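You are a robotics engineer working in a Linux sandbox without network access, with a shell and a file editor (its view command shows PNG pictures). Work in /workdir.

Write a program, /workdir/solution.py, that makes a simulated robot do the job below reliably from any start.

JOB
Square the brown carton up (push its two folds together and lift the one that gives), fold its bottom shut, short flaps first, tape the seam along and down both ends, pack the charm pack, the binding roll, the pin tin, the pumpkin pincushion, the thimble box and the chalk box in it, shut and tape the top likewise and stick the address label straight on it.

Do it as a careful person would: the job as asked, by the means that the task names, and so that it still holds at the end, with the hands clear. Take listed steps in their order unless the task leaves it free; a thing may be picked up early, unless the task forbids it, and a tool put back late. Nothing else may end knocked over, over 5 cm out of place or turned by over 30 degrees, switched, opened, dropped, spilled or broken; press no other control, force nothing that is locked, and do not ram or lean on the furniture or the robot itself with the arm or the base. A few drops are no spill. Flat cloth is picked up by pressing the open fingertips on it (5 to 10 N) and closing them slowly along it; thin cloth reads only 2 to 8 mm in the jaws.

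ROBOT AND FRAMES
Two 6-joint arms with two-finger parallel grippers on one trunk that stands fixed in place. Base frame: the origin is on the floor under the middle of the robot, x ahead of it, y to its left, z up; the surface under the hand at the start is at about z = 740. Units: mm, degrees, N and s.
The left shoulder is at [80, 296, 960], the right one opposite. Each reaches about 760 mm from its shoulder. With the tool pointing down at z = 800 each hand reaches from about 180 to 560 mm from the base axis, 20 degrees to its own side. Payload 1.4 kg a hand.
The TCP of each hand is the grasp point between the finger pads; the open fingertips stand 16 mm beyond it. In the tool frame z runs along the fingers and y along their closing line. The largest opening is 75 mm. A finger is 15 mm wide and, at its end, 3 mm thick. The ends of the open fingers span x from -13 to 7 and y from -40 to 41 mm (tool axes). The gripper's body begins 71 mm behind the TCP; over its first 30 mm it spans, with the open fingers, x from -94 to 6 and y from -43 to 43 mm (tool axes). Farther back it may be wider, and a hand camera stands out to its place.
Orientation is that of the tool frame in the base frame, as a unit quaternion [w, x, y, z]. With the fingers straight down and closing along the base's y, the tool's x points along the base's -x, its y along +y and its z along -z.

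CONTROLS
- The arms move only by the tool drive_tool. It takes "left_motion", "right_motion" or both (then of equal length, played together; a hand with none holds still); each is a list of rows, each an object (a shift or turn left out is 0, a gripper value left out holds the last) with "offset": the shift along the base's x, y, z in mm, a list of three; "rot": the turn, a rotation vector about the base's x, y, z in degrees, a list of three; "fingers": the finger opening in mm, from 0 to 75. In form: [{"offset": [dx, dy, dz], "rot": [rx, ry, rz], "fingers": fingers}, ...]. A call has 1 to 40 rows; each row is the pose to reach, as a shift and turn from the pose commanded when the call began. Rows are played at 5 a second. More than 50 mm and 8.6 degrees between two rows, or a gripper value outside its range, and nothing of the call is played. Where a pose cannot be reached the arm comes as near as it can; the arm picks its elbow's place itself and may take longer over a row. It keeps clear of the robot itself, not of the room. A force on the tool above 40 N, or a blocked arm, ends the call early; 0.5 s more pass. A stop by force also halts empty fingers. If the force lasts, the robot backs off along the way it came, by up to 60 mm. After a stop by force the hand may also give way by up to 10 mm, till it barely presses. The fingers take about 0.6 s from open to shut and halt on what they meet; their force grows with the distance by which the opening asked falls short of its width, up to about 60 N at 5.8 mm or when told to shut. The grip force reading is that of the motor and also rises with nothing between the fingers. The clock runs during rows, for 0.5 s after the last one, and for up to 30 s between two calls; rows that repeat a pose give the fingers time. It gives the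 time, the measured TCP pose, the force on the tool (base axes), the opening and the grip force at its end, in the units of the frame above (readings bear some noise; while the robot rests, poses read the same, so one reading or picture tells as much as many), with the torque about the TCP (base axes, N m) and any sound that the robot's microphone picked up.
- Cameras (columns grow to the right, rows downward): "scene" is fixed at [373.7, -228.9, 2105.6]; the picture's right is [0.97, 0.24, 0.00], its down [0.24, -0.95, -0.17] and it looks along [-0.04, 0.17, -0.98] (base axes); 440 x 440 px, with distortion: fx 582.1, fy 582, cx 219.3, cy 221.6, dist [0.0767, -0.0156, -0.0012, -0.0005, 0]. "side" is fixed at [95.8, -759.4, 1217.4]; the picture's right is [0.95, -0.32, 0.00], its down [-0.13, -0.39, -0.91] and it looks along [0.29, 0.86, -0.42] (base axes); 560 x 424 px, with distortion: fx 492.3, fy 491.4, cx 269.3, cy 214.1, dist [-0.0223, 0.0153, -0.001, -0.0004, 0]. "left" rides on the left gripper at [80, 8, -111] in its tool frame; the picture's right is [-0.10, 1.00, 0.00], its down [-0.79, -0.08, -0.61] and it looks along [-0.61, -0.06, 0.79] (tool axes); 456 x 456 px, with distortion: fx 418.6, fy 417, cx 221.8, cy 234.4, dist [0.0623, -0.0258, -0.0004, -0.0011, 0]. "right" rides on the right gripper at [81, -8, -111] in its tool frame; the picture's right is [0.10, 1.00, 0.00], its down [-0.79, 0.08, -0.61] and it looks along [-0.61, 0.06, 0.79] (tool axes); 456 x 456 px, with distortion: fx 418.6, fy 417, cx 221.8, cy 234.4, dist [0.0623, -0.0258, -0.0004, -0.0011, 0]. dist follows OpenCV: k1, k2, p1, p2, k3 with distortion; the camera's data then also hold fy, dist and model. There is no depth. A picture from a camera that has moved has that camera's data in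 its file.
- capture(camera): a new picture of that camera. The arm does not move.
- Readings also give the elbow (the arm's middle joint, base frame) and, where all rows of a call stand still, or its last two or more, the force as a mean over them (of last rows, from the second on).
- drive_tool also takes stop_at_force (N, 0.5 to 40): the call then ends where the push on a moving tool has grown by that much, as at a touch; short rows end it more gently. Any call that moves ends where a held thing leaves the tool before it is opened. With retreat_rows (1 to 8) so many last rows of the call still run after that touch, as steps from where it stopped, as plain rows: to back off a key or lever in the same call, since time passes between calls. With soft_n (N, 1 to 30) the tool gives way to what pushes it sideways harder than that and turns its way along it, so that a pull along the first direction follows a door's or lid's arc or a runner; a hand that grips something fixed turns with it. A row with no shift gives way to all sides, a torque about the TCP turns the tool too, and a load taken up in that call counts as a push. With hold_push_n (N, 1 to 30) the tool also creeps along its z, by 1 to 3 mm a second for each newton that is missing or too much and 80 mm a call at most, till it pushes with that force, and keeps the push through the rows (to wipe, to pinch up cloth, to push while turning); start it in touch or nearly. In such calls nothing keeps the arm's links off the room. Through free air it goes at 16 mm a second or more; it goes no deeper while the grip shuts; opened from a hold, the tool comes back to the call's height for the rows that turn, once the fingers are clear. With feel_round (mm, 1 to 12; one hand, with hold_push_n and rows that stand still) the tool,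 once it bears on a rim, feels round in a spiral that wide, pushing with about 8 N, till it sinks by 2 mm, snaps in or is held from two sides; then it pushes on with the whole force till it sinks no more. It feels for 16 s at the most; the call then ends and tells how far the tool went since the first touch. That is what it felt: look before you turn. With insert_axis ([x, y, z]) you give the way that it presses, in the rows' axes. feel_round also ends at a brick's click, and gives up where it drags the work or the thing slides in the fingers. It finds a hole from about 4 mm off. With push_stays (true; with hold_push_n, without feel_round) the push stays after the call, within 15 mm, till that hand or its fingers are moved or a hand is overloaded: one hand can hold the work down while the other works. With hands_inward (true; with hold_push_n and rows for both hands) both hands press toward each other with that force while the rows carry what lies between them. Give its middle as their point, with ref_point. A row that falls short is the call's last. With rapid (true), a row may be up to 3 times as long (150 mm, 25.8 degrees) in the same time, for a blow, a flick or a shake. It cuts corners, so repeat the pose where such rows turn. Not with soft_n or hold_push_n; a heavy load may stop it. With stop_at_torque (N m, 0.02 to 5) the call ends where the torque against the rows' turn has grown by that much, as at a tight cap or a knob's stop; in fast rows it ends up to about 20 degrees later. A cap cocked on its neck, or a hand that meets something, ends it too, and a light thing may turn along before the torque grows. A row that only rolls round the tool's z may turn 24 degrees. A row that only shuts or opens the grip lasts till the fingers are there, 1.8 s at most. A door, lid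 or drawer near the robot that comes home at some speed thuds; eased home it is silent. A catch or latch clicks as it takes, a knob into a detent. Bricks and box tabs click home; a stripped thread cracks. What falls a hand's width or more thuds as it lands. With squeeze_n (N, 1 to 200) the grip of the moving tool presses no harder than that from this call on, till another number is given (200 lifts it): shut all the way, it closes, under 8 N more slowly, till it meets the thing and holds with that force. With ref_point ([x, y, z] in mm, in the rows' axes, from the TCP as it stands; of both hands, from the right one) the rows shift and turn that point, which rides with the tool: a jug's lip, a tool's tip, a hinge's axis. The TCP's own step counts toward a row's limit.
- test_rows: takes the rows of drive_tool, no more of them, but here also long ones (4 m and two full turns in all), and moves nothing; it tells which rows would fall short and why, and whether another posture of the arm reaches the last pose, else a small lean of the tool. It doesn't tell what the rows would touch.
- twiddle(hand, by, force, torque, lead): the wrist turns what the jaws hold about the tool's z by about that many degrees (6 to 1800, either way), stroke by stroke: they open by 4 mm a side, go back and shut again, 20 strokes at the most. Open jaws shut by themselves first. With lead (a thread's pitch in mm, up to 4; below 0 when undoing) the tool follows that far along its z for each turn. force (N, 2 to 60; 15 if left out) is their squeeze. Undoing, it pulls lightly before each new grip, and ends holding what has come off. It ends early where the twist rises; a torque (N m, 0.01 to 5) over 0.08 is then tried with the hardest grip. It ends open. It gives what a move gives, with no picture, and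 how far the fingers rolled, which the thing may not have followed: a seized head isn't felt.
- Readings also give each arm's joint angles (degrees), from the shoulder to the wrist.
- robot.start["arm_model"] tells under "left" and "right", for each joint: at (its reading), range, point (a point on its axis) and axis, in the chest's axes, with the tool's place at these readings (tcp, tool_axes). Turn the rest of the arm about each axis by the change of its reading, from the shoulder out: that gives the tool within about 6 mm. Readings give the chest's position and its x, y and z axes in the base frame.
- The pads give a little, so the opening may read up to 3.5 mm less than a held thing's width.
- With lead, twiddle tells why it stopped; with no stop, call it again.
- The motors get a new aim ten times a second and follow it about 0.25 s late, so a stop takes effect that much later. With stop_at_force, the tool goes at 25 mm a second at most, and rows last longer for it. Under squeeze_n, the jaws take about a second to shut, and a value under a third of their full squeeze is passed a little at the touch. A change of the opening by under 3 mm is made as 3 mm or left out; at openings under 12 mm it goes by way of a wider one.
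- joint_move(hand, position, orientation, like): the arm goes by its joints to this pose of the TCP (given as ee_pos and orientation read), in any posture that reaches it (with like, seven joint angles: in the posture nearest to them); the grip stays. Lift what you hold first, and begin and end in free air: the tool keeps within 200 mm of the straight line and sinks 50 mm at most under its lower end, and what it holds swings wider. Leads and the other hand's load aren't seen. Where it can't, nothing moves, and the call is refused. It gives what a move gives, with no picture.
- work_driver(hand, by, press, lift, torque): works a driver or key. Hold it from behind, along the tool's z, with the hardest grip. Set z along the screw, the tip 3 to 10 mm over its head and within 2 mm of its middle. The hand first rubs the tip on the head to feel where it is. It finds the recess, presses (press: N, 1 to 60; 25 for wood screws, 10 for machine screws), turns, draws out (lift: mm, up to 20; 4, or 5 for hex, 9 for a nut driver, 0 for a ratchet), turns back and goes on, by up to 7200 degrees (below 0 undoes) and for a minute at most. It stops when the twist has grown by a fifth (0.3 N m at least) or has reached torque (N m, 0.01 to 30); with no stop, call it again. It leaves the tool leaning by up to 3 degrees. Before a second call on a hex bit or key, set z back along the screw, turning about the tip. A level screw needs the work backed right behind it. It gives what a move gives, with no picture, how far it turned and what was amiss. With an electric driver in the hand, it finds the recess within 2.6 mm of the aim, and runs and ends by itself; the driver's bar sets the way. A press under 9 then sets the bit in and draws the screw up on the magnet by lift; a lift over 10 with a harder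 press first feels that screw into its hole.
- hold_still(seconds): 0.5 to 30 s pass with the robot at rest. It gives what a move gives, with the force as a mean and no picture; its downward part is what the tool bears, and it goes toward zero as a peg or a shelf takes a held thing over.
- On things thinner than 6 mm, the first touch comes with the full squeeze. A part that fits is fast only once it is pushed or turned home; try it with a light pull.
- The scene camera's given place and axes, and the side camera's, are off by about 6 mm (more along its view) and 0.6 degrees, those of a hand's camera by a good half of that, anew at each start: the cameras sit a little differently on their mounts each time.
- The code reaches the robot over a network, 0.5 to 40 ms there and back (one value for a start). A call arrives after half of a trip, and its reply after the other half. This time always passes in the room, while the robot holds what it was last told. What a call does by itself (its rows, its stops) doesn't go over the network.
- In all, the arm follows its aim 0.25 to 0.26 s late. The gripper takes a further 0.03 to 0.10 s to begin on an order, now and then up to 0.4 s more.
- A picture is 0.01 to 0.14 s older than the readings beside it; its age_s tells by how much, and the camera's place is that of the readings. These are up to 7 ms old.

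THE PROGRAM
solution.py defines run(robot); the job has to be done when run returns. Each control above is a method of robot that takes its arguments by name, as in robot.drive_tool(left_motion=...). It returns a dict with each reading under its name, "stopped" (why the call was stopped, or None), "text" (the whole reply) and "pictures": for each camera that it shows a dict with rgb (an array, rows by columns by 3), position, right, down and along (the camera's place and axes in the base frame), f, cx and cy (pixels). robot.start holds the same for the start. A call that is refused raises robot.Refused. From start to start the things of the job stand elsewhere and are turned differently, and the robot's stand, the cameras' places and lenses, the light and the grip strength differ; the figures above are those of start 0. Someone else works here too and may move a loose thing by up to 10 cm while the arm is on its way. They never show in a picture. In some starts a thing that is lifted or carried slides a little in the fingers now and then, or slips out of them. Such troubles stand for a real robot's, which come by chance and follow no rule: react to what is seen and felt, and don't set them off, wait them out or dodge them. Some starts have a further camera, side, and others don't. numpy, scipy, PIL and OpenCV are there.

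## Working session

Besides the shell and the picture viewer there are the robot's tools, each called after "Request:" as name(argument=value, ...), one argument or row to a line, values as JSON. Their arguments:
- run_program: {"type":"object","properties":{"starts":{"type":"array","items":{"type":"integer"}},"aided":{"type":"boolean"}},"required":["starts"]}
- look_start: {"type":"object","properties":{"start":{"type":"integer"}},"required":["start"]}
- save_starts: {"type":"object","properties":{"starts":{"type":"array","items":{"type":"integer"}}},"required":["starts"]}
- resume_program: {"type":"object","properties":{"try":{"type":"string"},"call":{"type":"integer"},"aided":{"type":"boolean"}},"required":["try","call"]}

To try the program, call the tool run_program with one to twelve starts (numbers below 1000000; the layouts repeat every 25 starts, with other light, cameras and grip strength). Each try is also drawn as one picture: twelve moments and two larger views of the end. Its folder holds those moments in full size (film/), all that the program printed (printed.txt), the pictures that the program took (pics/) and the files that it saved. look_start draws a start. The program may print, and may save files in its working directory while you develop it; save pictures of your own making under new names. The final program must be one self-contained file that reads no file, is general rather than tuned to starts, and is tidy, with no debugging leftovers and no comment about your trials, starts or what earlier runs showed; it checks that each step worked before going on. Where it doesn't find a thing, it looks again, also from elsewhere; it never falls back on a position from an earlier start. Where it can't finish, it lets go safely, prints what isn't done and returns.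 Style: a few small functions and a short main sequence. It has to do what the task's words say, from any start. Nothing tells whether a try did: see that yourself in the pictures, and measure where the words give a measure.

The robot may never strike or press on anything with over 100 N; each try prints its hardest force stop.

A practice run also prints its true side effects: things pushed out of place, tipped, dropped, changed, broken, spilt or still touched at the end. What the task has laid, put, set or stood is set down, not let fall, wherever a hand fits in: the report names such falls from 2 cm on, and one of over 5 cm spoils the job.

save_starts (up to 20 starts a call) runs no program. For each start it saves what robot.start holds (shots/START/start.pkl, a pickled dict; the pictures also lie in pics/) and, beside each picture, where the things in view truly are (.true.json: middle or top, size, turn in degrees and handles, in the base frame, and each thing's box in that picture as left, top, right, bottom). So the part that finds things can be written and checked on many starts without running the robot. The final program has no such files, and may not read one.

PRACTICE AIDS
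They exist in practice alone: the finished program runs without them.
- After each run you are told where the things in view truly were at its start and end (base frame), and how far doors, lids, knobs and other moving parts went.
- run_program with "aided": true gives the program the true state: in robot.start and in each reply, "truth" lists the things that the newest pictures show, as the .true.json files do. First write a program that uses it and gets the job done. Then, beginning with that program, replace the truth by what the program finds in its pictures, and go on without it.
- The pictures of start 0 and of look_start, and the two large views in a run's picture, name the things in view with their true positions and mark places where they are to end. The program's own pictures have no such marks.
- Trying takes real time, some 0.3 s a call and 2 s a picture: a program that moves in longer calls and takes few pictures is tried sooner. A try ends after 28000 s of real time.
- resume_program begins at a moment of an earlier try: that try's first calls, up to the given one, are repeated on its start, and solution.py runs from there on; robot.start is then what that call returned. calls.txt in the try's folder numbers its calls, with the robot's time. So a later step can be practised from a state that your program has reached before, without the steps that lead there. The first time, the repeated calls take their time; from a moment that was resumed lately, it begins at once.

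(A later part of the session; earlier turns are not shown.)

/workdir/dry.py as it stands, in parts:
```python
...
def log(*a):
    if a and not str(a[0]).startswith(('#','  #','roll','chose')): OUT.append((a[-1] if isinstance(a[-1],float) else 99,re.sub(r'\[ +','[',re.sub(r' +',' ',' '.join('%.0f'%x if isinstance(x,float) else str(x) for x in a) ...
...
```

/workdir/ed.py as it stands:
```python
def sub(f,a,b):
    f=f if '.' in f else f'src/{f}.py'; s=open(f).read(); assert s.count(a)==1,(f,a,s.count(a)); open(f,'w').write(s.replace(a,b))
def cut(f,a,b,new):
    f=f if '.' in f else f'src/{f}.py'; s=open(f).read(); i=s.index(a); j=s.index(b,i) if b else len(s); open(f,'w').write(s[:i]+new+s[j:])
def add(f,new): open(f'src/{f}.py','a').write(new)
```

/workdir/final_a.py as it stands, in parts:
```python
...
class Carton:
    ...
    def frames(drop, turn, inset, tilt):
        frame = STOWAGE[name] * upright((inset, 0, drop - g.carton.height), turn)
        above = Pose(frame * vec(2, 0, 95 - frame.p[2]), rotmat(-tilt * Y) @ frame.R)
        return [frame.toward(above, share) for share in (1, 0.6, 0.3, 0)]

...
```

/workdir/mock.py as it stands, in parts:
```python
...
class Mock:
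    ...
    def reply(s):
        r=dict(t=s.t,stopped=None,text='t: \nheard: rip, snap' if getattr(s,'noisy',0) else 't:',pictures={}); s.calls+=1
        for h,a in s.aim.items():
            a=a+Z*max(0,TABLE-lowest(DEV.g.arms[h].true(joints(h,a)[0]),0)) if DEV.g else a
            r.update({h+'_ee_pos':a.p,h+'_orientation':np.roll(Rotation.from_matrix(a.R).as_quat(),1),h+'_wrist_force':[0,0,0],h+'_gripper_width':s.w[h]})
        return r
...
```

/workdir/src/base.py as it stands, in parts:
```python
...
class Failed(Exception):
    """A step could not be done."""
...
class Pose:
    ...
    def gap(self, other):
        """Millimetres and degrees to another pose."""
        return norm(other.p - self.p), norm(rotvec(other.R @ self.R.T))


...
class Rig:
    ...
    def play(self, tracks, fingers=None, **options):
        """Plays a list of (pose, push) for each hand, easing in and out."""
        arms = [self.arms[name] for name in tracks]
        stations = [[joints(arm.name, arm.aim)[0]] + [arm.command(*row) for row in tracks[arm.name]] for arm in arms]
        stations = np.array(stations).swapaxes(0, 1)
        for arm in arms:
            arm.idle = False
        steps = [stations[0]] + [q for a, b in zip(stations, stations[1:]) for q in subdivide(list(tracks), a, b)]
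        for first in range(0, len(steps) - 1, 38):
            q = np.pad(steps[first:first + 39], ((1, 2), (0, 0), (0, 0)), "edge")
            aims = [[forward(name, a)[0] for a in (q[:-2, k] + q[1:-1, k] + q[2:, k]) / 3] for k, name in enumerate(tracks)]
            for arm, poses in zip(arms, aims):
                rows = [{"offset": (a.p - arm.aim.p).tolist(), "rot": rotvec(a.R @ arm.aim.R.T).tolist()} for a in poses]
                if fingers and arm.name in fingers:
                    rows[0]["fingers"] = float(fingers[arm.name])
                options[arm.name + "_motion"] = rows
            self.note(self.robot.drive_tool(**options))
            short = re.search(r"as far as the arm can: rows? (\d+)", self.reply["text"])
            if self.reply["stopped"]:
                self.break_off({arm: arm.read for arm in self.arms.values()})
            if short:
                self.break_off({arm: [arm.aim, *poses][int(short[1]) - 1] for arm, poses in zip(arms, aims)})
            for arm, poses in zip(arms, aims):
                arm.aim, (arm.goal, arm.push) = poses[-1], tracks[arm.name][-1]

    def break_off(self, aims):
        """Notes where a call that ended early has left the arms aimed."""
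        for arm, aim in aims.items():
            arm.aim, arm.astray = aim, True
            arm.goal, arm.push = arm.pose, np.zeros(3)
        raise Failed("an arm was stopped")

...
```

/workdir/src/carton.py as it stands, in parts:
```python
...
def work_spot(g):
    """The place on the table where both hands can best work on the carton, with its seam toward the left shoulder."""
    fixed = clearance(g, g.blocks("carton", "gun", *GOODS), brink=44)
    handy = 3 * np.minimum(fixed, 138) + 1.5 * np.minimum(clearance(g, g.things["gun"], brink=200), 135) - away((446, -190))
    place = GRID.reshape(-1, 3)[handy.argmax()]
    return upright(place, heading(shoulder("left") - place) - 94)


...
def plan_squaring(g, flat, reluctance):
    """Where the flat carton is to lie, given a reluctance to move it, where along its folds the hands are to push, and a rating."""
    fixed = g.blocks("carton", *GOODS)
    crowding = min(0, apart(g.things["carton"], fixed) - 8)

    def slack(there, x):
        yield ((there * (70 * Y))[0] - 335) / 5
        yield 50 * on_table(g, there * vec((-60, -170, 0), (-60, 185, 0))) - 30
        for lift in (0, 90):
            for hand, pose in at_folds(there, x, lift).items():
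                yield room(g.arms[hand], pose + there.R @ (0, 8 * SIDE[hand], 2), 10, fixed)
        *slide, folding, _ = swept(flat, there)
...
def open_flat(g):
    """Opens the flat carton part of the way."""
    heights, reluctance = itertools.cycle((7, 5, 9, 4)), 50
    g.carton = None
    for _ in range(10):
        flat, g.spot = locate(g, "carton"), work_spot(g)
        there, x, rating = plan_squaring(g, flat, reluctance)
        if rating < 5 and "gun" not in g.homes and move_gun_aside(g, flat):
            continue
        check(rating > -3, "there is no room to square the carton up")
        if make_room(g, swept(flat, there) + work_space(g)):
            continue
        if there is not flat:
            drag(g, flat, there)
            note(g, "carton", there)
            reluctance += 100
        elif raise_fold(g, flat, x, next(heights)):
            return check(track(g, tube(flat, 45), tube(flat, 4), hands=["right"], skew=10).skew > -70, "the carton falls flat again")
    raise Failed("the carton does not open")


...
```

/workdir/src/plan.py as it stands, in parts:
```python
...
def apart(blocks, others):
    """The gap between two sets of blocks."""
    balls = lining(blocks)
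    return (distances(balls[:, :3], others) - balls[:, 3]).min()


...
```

```bash
cd /workdir; cat src/tape.py; cat ends.py; ls runs | tail -30
```

```text
# ---------------------------------------------------------------- taping

TAPING = Pose((-52, -17, 30), axes(vec(sin(10), 0, -cos(10)), X))  # the grasp of the gun, with the camera over its roll
ROLLER = vec(141, -50, 29)


def heard(g, sound):
    return re.search(rf"\b{sound}\b", g.reply["text"]) is not None


def turn_gun(g):
    """Lays the gun down beside the work spot, turned so that the right hand can grasp it for taping."""
    def slack(frame):
        yield g.right.margin(frame * TAPING) - 3
        yield apart(bulk("gun", frame), work_space(g))
        yield from reaching(g, "right", "gun", frame, TAPING)

    def rate(frame):
        yield 14 - np.dot(gun.gap(frame), (1 / 40, 1 / 60))
        yield from slack(frame)
        yield 50 * on_table(g, frame * vec((-50, 0, 0), (30, 70, 0), (30, -60, 0))) - 30
        yield apart(bulk("gun", frame), g.blocks("gun")) - 8
        yield best(ways, lambda way: itertools.chain(way[:1], reaching(g, way[1], "gun", frame, way[2])))[1]

    for _ in range(3):
        gun = whereabouts(g, "gun")
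        if min(slack(gun)) > -3:
            return
        ways = list(takes(g, "gun", gun))
        frames = [upright(gun.p + (x, y, 0), yaw) for x in range(-160, 121, 20) for y in range(-140, 101, 20) for yaw in range(0, 121, 8)]
        frame, rating = best(frames, rate)
        check(rating > -3, "there is no room to turn the gun")
        log("rest", np.round(frame.p - gun.p)[:2], heading(frame.R[:, 0]), rating)
        shift(g, "gun", [frame])
    raise Failed("the gun cannot be grasped for taping")


def rolling(rim, along, height, turn):
    """The right hand with the gun's roller over the seam; a positive turn lets the handle trail, a little to the near side."""
    past_elbow = np.clip(heading(rim.inv() * shoulder("left")) - 88, 0, 12)
    R = rotmat(np.interp(turn, (-54, 0, 42), (past_elbow, 0, -5)) * Z) @ rotmat(turn * X) @ np.column_stack([-Z, -Y, -X])
    return rim * Pose((0, along, height), R) * Pose(-ROLLER) * TAPING


def roll(g, stations, ahead=0, down=0, speed=40):
    """Takes the roller through some stations with a push, which the left hand backs along the seam; tells whether tape came off."""
    arm, rim = g.right, g.carton.rim
    push, poses = vec(0, ahead, -down), [rolling(rim, *station) for station in stations]
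    pushes = dict(right=rim.R @ push, left=g.left.push * Z - 0.7 * ahead * rim.R[:, 1])
    target, steered, ripped = poses[-1] * arm.point, (push == 0) * vec(ahead >= 0, 1, 1), False
    for _ in range(4):
        g.move(speed=speed, spin=25, push=pushes, right=poses, left=g.left.goal)
        ripped, miss = ripped or heard(g, "rip"), (target - arm.pose * arm.point) @ rim.R
        log("roll", stations[-1], np.round(-miss), np.round(g.reply["right_wrist_force"] @ rim.R))
        check(norm(miss) < 35, "the roller has left its way")
        if norm(miss * steered) < 4.5:
            break
        poses = [arm.goal + rim.R @ (0.9 * miss * steered)]
    return ripped


def bear_down(g, force):
    """Holds the carton to the table with the left hand, pressing lightly at first to feel that it is there."""
    for push in (max(6, -g.left.push[2]), force):
        g.move(push=dict(left=-push * Z), left=g.left.goal)
        check(norm(g.left.lag) < 16, "the left hand finds no hold on the carton")


def lift_off(g):
    """Takes the left hand off the carton, parting the fingers first so that their tips come free of the card."""
    g.move(left=g.left.goal)
    g.grip(left=36)
    g.move(left=g.left.goal + g.carton.rim.R @ (0, 32, 28))
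    park(g, "left")


def hold_seam(g):
    """Presses both long flaps shut with the left hand, a fingertip on each."""
    def pose(height, lean=50):
        return tip(g.carton.rim * vec(0, 40, height), g.carton.leaning(-88, lean))

    ajar = min(g.carton.flaps[::2]) < 70
    travel(g, "left", pose(75), 75)
    for height, width in ((40, 58), (26, 36), (13, 28), (5, 28)):
        g.lead("left", [pose(height)], near=5)
        state(g, "seam %.0f" % norm(g.left.push))
        check(height > 20 or not ajar or norm(g.left.push) > 2, "the fingers have missed the flaps")
        g.grip(left=width)
    steepest = max((pose(5, lean) for lean in range(32, 45, 3)), key=lambda steep: min(0, g.left.margin(steep)))
    g.move(push=dict(left=g.left.push - 3 * Z), left=steepest)
    bear_down(g, 17)
    state(g, "seam held", True)
    believe(g, g.carton.but(flaps=(90,) * 4), g.carton.but(flaps=(52, 87) * 2))


def hold_aside(g):
    """Holds the carton down on the far side of the seam, clear of the gun's way over its left end."""
    rim, blocks = g.carton.rim, g.things["carton"]
    way = [arm_balls(g.right, rolling(rim, *station), 22) for station in ((60, 14, -54), (115, 14, -54), (113, -45, -54), (120, -45, -35))]
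    way = [np.concatenate(column) for column in zip(*way)]
    options = [tip(rim * vec(46, 62, 3), R) for R in attitudes("left", rim.p, range(20, 66, 9), range(-90, 16, 15)) if sticks(R, Z)]

    def rate(pose):
        yield g.left.margin(pose * Pose(-25 * Z) + 10 * Z) + 5
        yield joints("left", pose)[0][2] - 60  # a bent elbow stays clear of the gun's handle
        yield room(g.left, pose, 0, (), blocks)
        yield between([column[16:] for column in arm_balls(g.left, pose, 0)], way)

    pose, _ = best(options, rate)
    log("aside", pose.R[:, 2] @ rim.R * 10, _)
    travel(g, "left", pose * Pose(-25 * Z) + 10 * Z, 0)
    g.move(speed=50, left=pose)
    bear_down(g, 12)


def lay_tape(g):
    """Rolls tape up the right end of the carton, along the seam and down the left end, and cuts it; tells whether all of it stuck."""
    travel(g, "right", rolling(g.carton.rim, -140, -20, 42))
    roll(g, [(-122, -42, 42)], speed=60)
    stuck = [roll(g, [(-116, -43, 42), (-116, -41, 42), (-116, -11, 42)], ahead=6.5, speed=20)]
    state(g, "wall", True)
    believe(g, g.carton.but(rim=g.carton.rim * Pose(-g.right.lag @ g.carton.rim.R * Y / 2)), *g.doubts)
    roll(g, [(-119, -10, 42), (-118, 10, 35), (-105, 19, 20), (-90, 17, 5)])
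    stuck.append(roll(g, [(-86, 13, 5), (-58, 13, 5)], ahead=1, down=7, speed=30))
    state(g, "mid", True)
    lift_off(g)
    roll(g, [(10, 13, -10), (50, 14, -54)], down=7, speed=30)
    hold_aside(g)
    stuck.append(roll(g, [(92, 14, -54)], down=7))
    state(g, "end", True)
    roll(g, [(98, 16, -54), (113, 16, -54), (122, 10, -54)])
    roll(g, [(123, -10, -54)])
    stuck.append(roll(g, [(115, -10, -54), (115, -12, -54), (115, -43, -54)], ahead=-7, speed=20))
    state(g, "down", True)
    for turn in (-45, -35, -25, -15):
        g.move(spin=25, push=dict(right=g.right.push), right=rolling(g.carton.rim, 115, -44, turn))
        if heard(g, "snap"):
            break
    roll(g, [(117, -44, turn), (140, -44, turn)])
    state(g, "taped %s" % stuck, True)
    lift_off(g)
    return all(stuck)


def tape(g):
    """Tapes the folded flaps at the rim shut, and lays the gun down where it was taken from."""
    bring_back(g)
    turn_gun(g)
    pick(g, "gun", lambda frame: ("right", TAPING))
    g.right.point = TAPING.inv() * ROLLER
    track(g, g.carton, hands=["left"], skew=1)
    hold_seam(g)
    stuck = lay_tape(g)
    g.right.point = FINGERTIPS
    put(g, "right", g.frames["gun"])
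    flaps = track(g, g.carton, *g.doubts, skew=1).flaps
    check(stuck and min(flaps) > 75, "the tape does not hold")
# ends.py RUN [first last] : for each try the last scene picture and the last hand pictures of the shut carton
import sys,glob,json,cv2,numpy as np,os
R=sorted(glob.glob(f'runs/{sys.argv[1]}_*/')); rows=[]
if len(sys.argv)>2: R=R[int(sys.argv[2]):int(sys.argv[3])]
P=np.array([440,-180,815.])
def crop(j,half=135,S=300):
    c=json.load(open(j)); im=cv2.imread(j[:-4]+'png'); p=P-c['position']; z=p@c['along']
    u,v=int(c['cx']+c['f']*(p@c['right'])/z),int(c['cy']+c['f']*(p@c['down'])/z); h=int(half*c['f']/z)
    if z<250 or not(100<u<356 and 80<v<340) and 'scene' not in j: return None
    a=cv2.resize(cv2.copyMakeBorder(im,h,h,h,h,0)[v:v+2*h,u:u+2*h],(S,S),interpolation=cv2.INTER_CUBIC)
    return np.uint8(255*(a/255)**.7)
for r in R:
    J=lambda n:sorted(glob.glob(r+f'pics/*_{n}.json'),key=lambda f:-int(os.path.basename(f).split('_')[0]))
    t=[crop(J('scene')[0],160)]+[next(a for a in map(lambda j:crop(j,150),J(n)) if a is not None) for n in ('left','right')]
    cv2.putText(t[0],r.split('start')[1][:-1],(5,22),0,.8,(255,255,255),2); rows.append(np.hstack(t))
if len(rows)%2: rows.append(rows[0]*0)
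cv2.imwrite('v/a.png',np.vstack([np.hstack(rows[i:i+2]) for i in range(0,len(rows),2)]))
105_start205
105_start207
105_start222
106_start195
107_start202
108_start201
108_start204
108_start206
108_start208
108_start209
108_start210
108_start211
108_start212
108_start213
108_start214
108_start215
108_start216
109_start217
109_start218
109_start219
109_start220
109_start221
109_start223
109_start224
109_start225
109_start226
109_start227
109_start228
109_start229
110_start219
```

```bash
cd /workdir; cat src/plan.py; grep -l "MOVED gun" runs/*/log.txt | wc -l; grep -h "^squaring" runs/10[3-8]*/log.txt | head -80 | awk '{print $NF}' | sort -n | tr '\n' ' '
```

```text
# ---------------------------------------------------------------- keeping clear

CUBE = np.array(list(itertools.product((-1, 1), repeat=3)))


class Block:
    """A box-shaped obstacle."""

    def __init__(self, pose, size):
        self.pose, self.half = pose, np.asarray(size, float) / 2

    @property
    def corners(self):
        return self.pose * (CUBE * self.half)


def upright(p, yaw=0.0):
    return Pose(p, rotmat(yaw * Z))


def tip(p, R):
    """The tool pose with these axes whose fingertips are at p."""
    return Pose(p - 16 * R[:, 2], R)


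def attitudes(hand, p, leans=(10, 22, 34, 46, 58, 68), turns=range(-90, 91, 30), rolls=range(-100, 101, 25)):
    """Tool axes to choose from at a point: leaning away from the shoulder, turned to either side, and rolled."""
    out = heading(p - shoulder(hand))
    return [rotmat((out + t) * Z) @ rotmat(-a * Y) @ rotmat((r - t) * Z) @ DOWN for a in leans for t in turns for r in rolls]


def sticks(R, normal):
    """Whether fingertips with these axes meet a face with their pads; the rest of a finger is slippery."""
    x, y, z = normal @ R
    return abs(x) < -0.9 * z and abs(y) < sin(55)


@functools.cache
def gripper_balls(width):
    """Balls (x, y, z, radius) that fill the gripper in tool axes, the fingertips first."""
    finger = ((16, 2, (-5, 4)), (0, 4.5, (-19, -8, 2)), (-18, 7.5, (-32, -16, -1)),
              (-34, 10, (-52, -28, -4)), (-52, 12, (-84, -58, -32, -6)))
    balls = [(x, s * (width / 2 + r), z, r) for z, r, xs in finger for x in xs for s in (1, -1)]
    balls += [(x, y, -68, 13) for x in (-82, -57, -32, -7) for y in (-31, 0, 31)]
    balls += [(-44, 0, z, 31) for z in (-95, -120, -145, -170)]
    return np.array(balls + [(x, 0, -117, 8) for x in (0, 20, 40, 60)] + [(88, 0, -113, 22)], float)


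def lowest(pose, width):
    """The height of the gripper's lowest point."""
    balls = gripper_balls(round(width))
    return ((pose * balls[:, :3])[:, 2] - balls[:, 3]).min()


def arm_balls(arm, pose, width):
    """Balls that fill the gripper, the wrist and the arm, and last what it holds."""
    s, q = SIDE[arm.name], joints(arm.name, pose)[0]
    out = vec(cos(q[0]), -s * sin(q[0]), 0)
    pitch = q[1:4].sum() - 90
    ahead, above = out * cos(pitch) - Z * sin(pitch), out * sin(pitch) + Z * cos(pitch)
    wrist = pose * vec(-44, 0, -166.3)
    root = shoulder(arm.name) + 20 * out
    elbow = root + 264 * (out * sin(q[1]) + Z * cos(q[1]))
    shares = np.array([[0], [0.2], [0.4], [0.6], [0.8]])
    links = np.vstack([wrist + 40 * above, wrist + 80 * above, wrist - 37 * ahead,
                       (wrist - 74 * ahead) * (1 - shares) + elbow * shares, elbow * (1 - shares) + root * shares])
    balls = gripper_balls(round(width))
    return (np.vstack([pose * balls[:, :3], links, pose * arm.held[:, :3]]),
            np.concatenate([balls[:, 3], [38] * 8, [72], [38] * 4, arm.held[:, 3]]))


def distances(points, blocks):
    """Signed distance from each point to the nearest block."""
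    p, R, half = (np.array(a) for a in zip(*((b.pose.p, b.pose.R, b.half) for b in blocks)))
    d = np.abs((points - p[:, None]) @ R) - half[:, None]
    return (np.linalg.norm(np.maximum(d, 0), axis=2) + np.minimum(d.max(2), 0)).min(0)


def lining(blocks):
    """Balls (x, y, z, radius) that line the sides of some lying blocks."""
    balls = []
    for block in blocks:
        radius = max(10, block.half.min())
        xs, ys = (np.linspace(-1, 1, 1 + math.ceil(half / radius)) for half in block.half[:2])
        centres = block.pose * ([(x, y, 0) for x in xs for y in ys if 1 in (abs(x), abs(y))] * (block.half - radius))
        balls.append(np.insert(centres, 3, radius, 1))
    return np.vstack(balls)


def apart(blocks, others):
    """The gap between two sets of blocks."""
    balls = lining(blocks)
    return (distances(balls[:, :3], others) - balls[:, 3]).min()


def between(one, other):
    """The gap between two sets of balls."""
    return (cdist(one[0], other[0]) - one[1][:, None] - other[1]).min()


BODY = [Block(Pose(p), size) for p, size in (((55, 300, 930), (115, 115, 140)), ((55, -300, 930), (115, 115, 140)),
                                             ((40, 0, 845), (260, 860, 80)), ((-55, 0, 1300), (80, 80, 900)))]


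def off_body(arm, q):
    """The gap between the robot's body and a hand or its wrist at these motor angles."""
    points, radii = arm_balls(arm, forward(arm.name, q)[0], arm.width)
    return (distances(points[:56], BODY) - radii[:56]).min()


def gap(arm, pose, width, blocks, touched=(), other=None):
    """The millimetres that an arm keeps from everything; its fingertips may meet the table and what is touched."""
    points, radii = balls = arm_balls(arm, pose, width)
    gaps = [(points[10:, 2] - radii[10:]).min() + 8 - TABLE]
    if (distances(points[:56], BODY) - radii[:56]).min() < 45:
        gaps.append(off_body(arm, arm.angles(pose)))
    if blocks:
        gaps.append((distances(points, blocks) - radii).min())
    if touched:
        gaps.append((distances(points[16:], touched) - radii[16:]).min())
    if other:
        gaps.append(between(balls, other) - 10)
    return min(gaps)


def room(arm, pose, *surroundings):
    """The least that a pose leaves to spare, in degrees of a joint or in millimetres."""
    margin = arm.margin(pose)
    return margin - 50 if margin < 0 else min(margin, gap(arm, pose, *surroundings))


def route(hand, start, end, spare):
    """Joint angles that lead from start to end and keep clear, grown as a tree from either end."""
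    ends = [(q, spare(q) - 2) for q in (start, end)]

    def free(a, b):
        steps = np.linspace(a, b, 2 + int(np.abs(b - a).max() / 2))
        return all(spare(q) >= min(20, *(least + norm(q - e) / 2 for e, least in ends)) for q in steps[::-1])

    if free(start, end):
        return [start, end]
    trees, rng = ([[start]], [[end]]), np.random.default_rng(0)
    for k in range(3000):
        mine, theirs = trees[k % 2], trees[1 - k % 2]
        way = mine[int(len(mine) * rng.random() ** 2)]
        q = np.clip(way[-1] + rng.normal(0, 1, 6) * rng.uniform(5, 30), LIMITS[:, 0] + 8, LIMITS[:, 1] - 8)
        if k % 4 < 2:
            q = joints(hand, forward(hand, way[-1])[0] + (rng.normal(0, 0.6, 3) + Z) * rng.uniform(10, 70))[0].clip(*LIMITS.T)
        if free(way[-1], q):
            mine.append(way + [q])
            near = min(theirs, key=lambda w: norm(w[-1] - q))
            if free(q, near[-1]):
                return (mine[-1] + near[::-1])[::-1 if k % 2 else 1]
    raise Failed("no free way for the arm")


def partner(g, hand):
    """The balls of the other arm, unless it can make way."""
    other = g.arms[OTHER[hand]]
    return None if other.idle else arm_balls(other, other.pose, other.width)


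def travel(g, hand, goal, width=None):
    """Takes a hand to a pose, clear of everything, and sets its fingers."""
    arm, other, blocks = g.arms[hand], g.arms[OTHER[hand]], g.blocks()
    start, end = arm.angles(arm.goal), arm.angles(goal)
    if width is not None and width < arm.width - 5:
        g.grip(**{hand: width})
    arm.idle, balls = False, arm_balls(other, other.pose, other.width)
    if other.idle and min(between(arm_balls(arm, arm.true(q), 75), balls) for q in np.linspace(start, end, 12)) < 50:
        park(g, other.name)
        balls = arm_balls(other, other.pose, other.width)

    def spare(q):
        pose = forward(hand, q)[0]
        sound = norm(joints(hand, pose)[0] - q) < 1 and norm((pose * vec(-44, 0, -166) - shoulder(hand))[:2]) > 70
        return gap(arm, arm.true(q), max(arm.width, width or 0), blocks, (), balls) if sound else -np.inf

    if arm.margin(goal) < -5 or spare(end) < -5:
        raise Failed(f"the {hand} hand cannot get to {np.round(goal.p)}")
    g.play({hand: [(arm.true(q), 0 * Z) for q in route(hand, start, end, spare)[1:]]}, None if width is None else {hand: width})
    if arm.astray:
        g.settle(arm)


def best(options, rate):
    """The option whose worst rating is highest, and that rating; rate yields an option's ratings one by one."""
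    winner, record = None, -np.inf
    for option in options:
        worst = np.inf
        for rating in rate(option):
            worst = min(worst, rating)
            if worst <= record:
                break
        else:
            winner, record = option, worst
    return winner, record


PARK = {hand: Pose((230, 480 * s, 990), rotmat(30 * s * Z) @ DOWN) for hand, s in SIDE.items()}


def park(g, *hands):
    for hand in hands or SIDE:
        if g.arms[hand].goal.gap(PARK[hand])[0] > 20:
            travel(g, hand, PARK[hand])
        g.arms[hand].idle = True
1
2.0 2.0 2.2 2.6 3.1 3.2 3.2 3.2 3.2 3.4 3.4 3.4 4.0 4.1 4.1 4.7 7.5 7.7 7.8 8.0 8.3 8.4 8.7 8.7 8.8 8.9 8.9 8.9 9.0 9.0 9.2 9.3 9.3 9.3 9.3 9.4 9.4 9.5 9.6 9.7 9.8 9.8 9.8 9.9 10.0 10.0 10.3 10.4 10.5 10.8 10.8 11.0 11.0 11.0 11.0 11.1 11.4 11.4 11.4 11.4 11.4 11.4 11.4 11.4 11.4 11.4 11.4 11.4 11.4 11.4 12.0 12.0 12.0 12.0 12.0 12.0 12.0 12.0 12.0 12.0 
```

```bash
cd /workdir; cat dry.py; cat tryat.py; sed -n 1,200p mock.py; cat src/dev.py
```

```text
# dry run of exp steps on synthetic layouts: python3 dry.py 'code' layouts...
exec(open('/workdir/mock.py').read())
import traceback, multiprocessing
def log(*a):
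    if a and not str(a[0]).startswith(('#','  #','roll','chose')): OUT.append((a[-1] if isinstance(a[-1],float) else 99,re.sub(r'\[ +','[',re.sub(r' +',' ',' '.join('%.0f'%x if isinstance(x,float) else str(x) for x in a))).replace('.','')))
def fit(views,tone,shape,start,spread,hidden=(),grain=1): shape(start); return np.array(start,float),1.
def state(*a,**k): pass
View.mask=lambda v,g:0
_check=check
def check(c,t):
    if not c and ('room' in t or 'no hand' in t): _check(c,t)
def _finder(name,g,views): return note(g,name,g.frames[name])
def holds(*a): return True
Arm.lag=property(lambda s:np.zeros(3))
def notice_moves(*a): pass
FINDERS={n:functools.partial(_finder,n) for n in FINDERS}
if 'make_room' not in globals():
    def make_room(g,f): log('ROOM')
if os.path.exists('dry_extra.py'): exec(open('dry_extra.py').read())
def one(s):
    global OUT,PICS
    OUT=[]; PICS=[]; g,F,m=layout(s); g.frames=F; m.noisy=1; t0=time.time(); bad=''
    try: exec(sys.argv[1],globals(),dict(g=g,F=F,s=s))
    except Exception as e:
        tb=traceback.extract_tb(e.__traceback__)[2:]; bad='%s in %s'%(str(e)[:90],'>'.join(f.name+('' if isinstance(e,Failed) else ':%d'%f.lineno) for f in tb if f.name!='check')); PICS.append(draw(g,s))
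    return s,bad,OUT,(m.t,m.calls,m.shots,time.time()-t0),PICS
ims=[]; said=set(); T=[]; L=[int(a) for a in sys.argv[2:] if a!='v']; line=''
for s,bad,out,t,p in multiprocessing.Pool(2).imap(one,L or range(25)):
    ims+=p; T.append(t); low=min(out+[(99,'')])
    if 'v' in sys.argv: print(s,'; '.join(k for k,_ in itertools.groupby(o for _,o in out)),bad)
    elif bad: print(s,'FAILED','same' if bad in said else bad,out[-1][1] if out and bad not in said else ''); said.add(bad)
    elif low[0]<1: line+='%d: %s | '%(s,low[1])
print('low:',line); print('max s/calls/pics/cpu',np.max(T,0).astype(int))
if ims: montage(ims[:12],4,gamma=1)
# python3 tryat.py 'code' RUN_START:CALL ... : dry run from recorded states
src=open('/workdir/dry.py').read(); exec(src[:src.index('def one(s)')])
ims=[]; DEV.last={}
for a in sys.argv[2:]:
    r,n=a.split(':'); g=mock_of(r,int(n)); OUT=[]; bad=''; t0=time.time()
    try: exec(sys.argv[1],globals(),dict(g=g))
    except Exception as e:
        tb=traceback.extract_tb(e.__traceback__)[2:]; bad='%s in %s'%(str(e)[:90],'>'.join(f.name+('' if isinstance(e,Failed) else ':%d'%f.lineno) for f in tb if f.name!='check'))
    print(a,'; '.join(k for k,_ in itertools.groupby(o for _,o in OUT)),bad,'(%.0fs)'%(time.time()-t0)); ims.append(draw(g,a))
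montage(ims,4,gamma=1)
# kinematic stand-in for the robot: follows the rows exactly, stops at the table
exec(open('/workdir/off.py').read())
class Mock:
    class Refused(Exception): pass
    def __init__(s,n):
        s.start=pickle.load(open(f'/workdir/shots/{n%25}/start.pkl','rb')); s.t=0; s.calls=0; s.shots=0
        s.aim={h:Pose(s.start[h+'_ee_pos'],Rotation.from_quat(np.roll(s.start[h+'_orientation'],-1)).as_matrix()) for h in SIDE}; s.w={h:75. for h in SIDE}
        s.mount={h:s.aim[h].inv()*Pose(p['position'],np.column_stack([p[k] for k in('right','down','along')])) for h in SIDE for p in[s.start['pictures'][h]]}
    def reply(s):
        r=dict(t=s.t,stopped=None,text='t: \nheard: rip, snap' if getattr(s,'noisy',0) else 't:',pictures={}); s.calls+=1
        for h,a in s.aim.items():
            a=a+Z*max(0,TABLE-lowest(DEV.g.arms[h].true(joints(h,a)[0]),0)) if DEV.g else a
            r.update({h+'_ee_pos':a.p,h+'_orientation':np.roll(Rotation.from_matrix(a.R).as_quat(),1),h+'_wrist_force':[0,0,0],h+'_gripper_width':s.w[h]})
        return r
    def drive_tool(s,**k):
        n={len(k[h+'_motion']) for h in SIDE if h+'_motion' in k}; assert len(n)==1 and 1<=max(n)<=40,n; s.t+=.5+.2*max(n)
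        for h in SIDE:
            a=s.aim[h]
            for row in k.get(h+'_motion',[]):
                b=Pose(a.p+row['offset'],rotmat(row['rot'])@a.R); d=b.gap(s.aim[h]); assert d[0]<50 and d[1]<8.6,d
                s.aim[h]=b; s.w[h]=row.get('fingers',s.w[h]); assert 0<=s.w[h]<=75
        return s.reply()
    def joint_move(s,**k): return s.reply()
    def hold_still(s,seconds): s.t+=seconds; return s.reply()
    def capture(s,camera):
        r=dict(text='t:',stopped=None); p=dict(s.start['pictures'][camera]); s.shots+=1
        if camera in SIDE: c=s.aim[camera]*s.mount[camera]; p.update(position=c.p,right=c.R[:,0],down=c.R[:,1],along=c.R[:,2])
        r['pictures']={camera:p}; return r
def layout(s):
    os.makedirs('/tmp/m%d'%os.getpid(),exist_ok=True); os.chdir('/tmp/m%d'%os.getpid()); DEV.g=None; DEV.n=0; m=Mock(s); g=Rig(m); g.greens.update(GREEN); os.chdir('/workdir')
    L=pickle.load(open('v/layouts.pkl','rb')); d=L[s%25]; e,l=d.pop('edge')
    if s>=25:
        r=np.random.default_rng(s); E=np.array(pickle.load(open('v/layouts.pkl','rb'))[r.integers(25)]['edge'])+r.uniform(-12,12,2); names=list(GOODS); P=[d[n] for n in names]
        for n,k in zip(names,r.permutation(6)): d[n]=vec(*P[k][:2],r.uniform(0,360))
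        d={n:np.array(v,float)+(*(E-(e,l)),0) for n,v in d.items()}; e,l=E
    F={n:placed(v) for n,v in d.items()}
    g.table=np.uint8((GRID[...,0]>e)&(GRID[...,1]<l)&(GRID[...,0]<e+700))
    g.things={n:[Block(F[n]*Pose(z[2]/2*Z),z)] for n,(_,z,_) in GOODS.items()}
    g.things.update(carton=[Block(F['carton']*Pose(6*Z),(242,340,12))],gun=bulk('gun',F['gun']),label=bulk('label',F['label']),
      boards=[Block(Pose((e+420,l-490,TABLE),rotmat(30*Y))*Pose((31,0,150)),(64,426,310))],clutter=[Block(Pose((e+204,l-945,TABLE+20)),(290,170,40))])
    g.play({h:[(PARK[h],0*Z)] for h in SIDE}); return g,F,m
def draw(g,tag='',arms=True,r=3.4):
    im=np.full((int(760/r),int(1150/r),3),40,'uint8'); P=lambda p:np.int32((vec(400,860)-np.asarray(p)[...,1::-1])/r)
    cv2.fillConvexPoly(im,cv2.convexHull(P(GRID[g.table>0])),(70,100,70))
    for n,bs in g.things.items():
        for b in bs: cv2.polylines(im,[cv2.convexHull(P(b.corners))],1,dict(boards=(200,200,200),clutter=(150,150,150),gun=(255,60,60),carton=(255,170,60),label=(255,255,255)).get(n,(255,255,0)))
    for h,a in g.arms.items():
        cv2.circle(im,P(shoulder(h)),5,(0,200,255),-1)
        if arms:
            for p,k in zip(*arm_balls(a,a.pose,a.width)): cv2.circle(im,P(p),int(k/r),(0,200,255) if h=='left' else (200,120,255))
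    cv2.putText(im,str(tag),(2,14),0,.5,(255,255,255)); return im
def mock_of(r,n):
    g=rig_of(r,n); m=Mock(0); os.makedirs('/tmp/mo',exist_ok=True); DEV.f=open('/tmp/mo/l','w'); DEV.st=open('/tmp/mo/s','wb'); DEV.vf=open('/tmp/mo/v','wb'); DEV.g=None
    m.aim={h:a.aim for h,a in g.arms.items()}; m.w={h:float(np.clip(a.width,0,75)) for h,a in g.arms.items()}; g.robot=m; m.noisy=1; g.note(m.reply()); return g

import pickle, re, base64, io, time, zlib
np.set_printoptions(precision=1, suppress=True, linewidth=200)
TRIES = 3; RESUME = None; ARMS = False
class DEV:
    n = 0; g = None; T = {}; views = []; said = []; f = None
def log(*a):
    print(re.sub(r'\[ +', '[', re.sub(' +', ' ', ' '.join('%.1f' % x if isinstance(x, float) else str(x) for x in a))), file=DEV.f, flush=True)
class _Pk(pickle.Pickler):
    def persistent_id(s, o):
        if type(o).__name__ in ('Pose', 'Block', 'View', 'Carton', 'Good', 'Floor', 'Arm', 'Spot') and not isinstance(o, type): return (type(o).__name__, dict(o.__dict__))
class _Up(pickle.Unpickler):
    def persistent_load(s, i):
        o = globals()[i[0]].__new__(globals()[i[0]]); o.__dict__.update(i[1]); return o
def dumps(o): b = io.BytesIO(); _Pk(b).dump(o); return b.getvalue()
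def loads(b): return _Up(io.BytesIO(b)).load()
def keep(g):
    pickle.dump((DEV.n, zlib.compress(dumps(({h: dict(a.__dict__) for h, a in g.arms.items()}, {k: v for k, v in g.__dict__.items() if k not in ('robot', 'arms', 'left', 'right', 'reply', 'views')})))), DEV.st); DEV.st.flush()
class Taped:
    def __init__(s, robot): s.r = robot
    def __getattr__(s, k):
        f = getattr(s.r, k)
        if k in ('start', 'Refused'): return f
        def call(**kw):
            keep(DEV.g) if DEV.g else 0
            r = f(**kw); DEV.n += 1
            DEV.last = {t['name']: t for t in r.get('truth', [])} if k == 'capture' else {}; DEV.T.update(DEV.last); DEV.seen = {n: (t, i) for n, (t, i) in getattr(DEV, 'seen', {}).items() if i > DEV.n - 7}; DEV.seen.update({n: (t, DEV.n) for n, t in DEV.last.items()}); DEV.fresh = {n: t for n, (t, i) in DEV.seen.items()}
            odd = [l for l in r['text'].split('\n') if not l.startswith(('t:', 'left_', 'right_', 'chest', 'left joints', 'right joints', 'taken', 'truth', 'stops so'))]
            if odd or r['stopped']: log('  #%d' % DEV.n, k, r['stopped'], odd)
            return r
        return call
_rig, _view = Rig.__init__, View.__init__
def _rig2(g, robot):
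    DEV.f = open('log.txt', 'w'); DEV.st = open('states.bin', 'wb'); DEV.vf = open('views.bin', 'wb')
    _rig(g, Taped(robot)); DEV.g = g
    if RESUME:
        DEV.n = RESUME[0]
        arms, rest = loads(zlib.decompress(base64.b64decode(RESUME[1])))
        for h, d in arms.items(): g.arms[h].__dict__.update(d)
        g.__dict__.update(rest)
def _view2(v, g, name):
    _view(v, g, name); v.truth = DEV.last; v.n = DEV.n
    pickle.dump(dumps(v), DEV.vf); DEV.vf.flush()
Rig.__init__, View.__init__ = _rig2, _view2
def side(g):
    if 'side' in g.robot.start['pictures'] or RESUME:
        try: g.robot.capture(camera='side')
        except g.robot.Refused: pass
def state(g, tag='', pic=False, show=('brown carton',)):
    if pic: side(g)
    o = []
    for n, t in sorted(DEV.T.items()):
        if 'now' in t: o.append(''.join(w[0] for w in n.split()[2:]).upper()[:2] + '=%d' % t['now'])
        elif n in show: o.append('%s%s y%d t%d' % (n.split()[-1], np.array(t['centre'], int), t['yaw'], t['tilt']))
    a = ' | '.join('%s %s e%s F%s w%.0f' % (h[0], np.round(m.pose * m.point).astype(int), np.round(-m.lag).astype(int), np.round(g.reply[h + '_wrist_force']).astype(int), m.width) for h, m in g.arms.items() if m.goal.gap(PARK[h])[0] > 30)
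    log('#%d' % DEV.n, tag, a if ARMS else '', ' '.join(x for x in o if x not in DEV.said and not x.endswith(('=0', '=1')))); DEV.said = o
def _off(c):
    m = c.rim * (-51 * Z); W = [t['centre'] for n, t in DEV.fresh.items() if n == 'brown carton' or n.endswith('wall')]
    B = np.array([b.pose.p for b in c.blocks()[::3]]); e = [B[cdist([w], B).argmin()] - w for w in W]
    t = DEV.fresh.get('brown carton'); y = heading(c.rim.R[:, 1])
    return '%s yaw %.0f err %s %s' % (np.round(m), y - 90, np.mean(e, 0) if e else '', '%.1f' % wrap(y - t['yaw'], 180) if t else '')
GREEN = {n: vec(-0.13, -0.33, 4.66) for n in ('scene', 'left', 'right')}; View.greens = Rig.greens = GREEN
DEV.off = _off; DEV.fresh = {}

def steps(g, first=0, last=99, tries=True):
    for n, s in list(enumerate([s for v in JOB.values() for s in v] + [(tidy_up,)]))[first:last + 1]:
        if not tries: s[0](g, *s[1:])
        elif not attempt(g, *s): break
```

```bash
cd /workdir; python3 - <<'E'
from ed import *
sub('src/carton.py','crowding = min(0, apart(g.things["carton"], fixed) - 8)','crowding = np.clip(apart(g.things["carton"], fixed) - 8, -8, 0)')
sub('src/carton.py','if rating < 5 and','if rating < 7 and')
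sub('src/base.py','''                self.break_off({arm: arm.read for arm in self.arms.values()})
''','''                self.break_off({arm: arm.read for arm in self.arms.values()}, self.reply["stopped"])
''')
sub('src/base.py','''for arm, poses in zip(arms, aims)})
''','''for arm, poses in zip(arms, aims)}, "out of reach")
''')
sub('src/base.py','def break_off(self, aims):','def break_off(self, aims, why):')
sub('src/base.py','raise Failed("an arm was stopped")','raise Failed(f"an arm was stopped ({why})")')
E
grep -h "#.*drive_tool" runs/10[3-8]*/log.txt | grep -v "drive_tool None" | sed 's/^ *#[0-9]* //' | cut -c1-110 | sort | uniq -c | sort -rn | head -8
./mk; cat > /tmp/c.py <<'E'
flat=g.frames['carton']; g.spot=work_spot(g); there,x,r=plan_squaring(g,flat,50); OUT.clear(); log('r%.1f gun%.0f mv%.0f'%(r,apart(g.things['carton'],g.things['gun']),there.gap(flat)[0]))
E
time python3 -u dry.py "$(cat /tmp/c.py)" v | tr '\n' ' '
```

```text
      6 drive_tool stopped in row 8 (right hand): the held thing left the tool; the commanded pose is now the measured
      4 drive_tool stopped in row 8 (left hand): the held thing left the tool; the commanded pose is now the measured 
      4 drive_tool stopped in row 7 (right hand): the held thing left the tool; the commanded pose is now the measured
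      2 drive_tool stopped in row 5 (right hand): the held thing left the tool; the commanded pose is now the measured
      1 drive_tool stopped in row 9 (right hand): the held thing left the tool; the commanded pose is now the measured
      1 drive_tool stopped in row 6 (right hand): the held thing left the tool; the commanded pose is now the measured
      1 drive_tool stopped in row 6 (left hand): the held thing left the tool; the commanded pose is now the measured 
      1 drive_tool stopped in row 4 (right hand): the held thing left the tool; the commanded pose is now the measured
0 r65 gun22 mv0  1 r83 gun83 mv116  2 r92 gun-2 mv27  3 r94 gun14 mv0  4 r104 gun24 mv0  5 r88 gun24 mv12  6 r104 gun2 mv0  7 r49 gun51 mv29  8 r93 gun45 mv57  9 r110 gun13 mv0  10 r100 gun39 mv42  11 r77 gun41 mv43  12 r98 gun27 mv14  13 r100 gun66 mv28  14 r33 gun30 mv23  15 r104 gun-10 mv0  16 r108 gun93 mv26  17 r93 gun35 mv40  18 r92 gun39 mv64  19 r10 gun-15 mv33  20 r114 gun45 mv0  21 r95 gun6 mv31  22 r105 gun45 mv21  23 r88 gun11 mv49  24 r102 gun77 mv20  low:  max s/calls/pics/cpu [3 1 0 5] 
real	0m25.136s
user	0m47.764s
sys	0m0.127s
```

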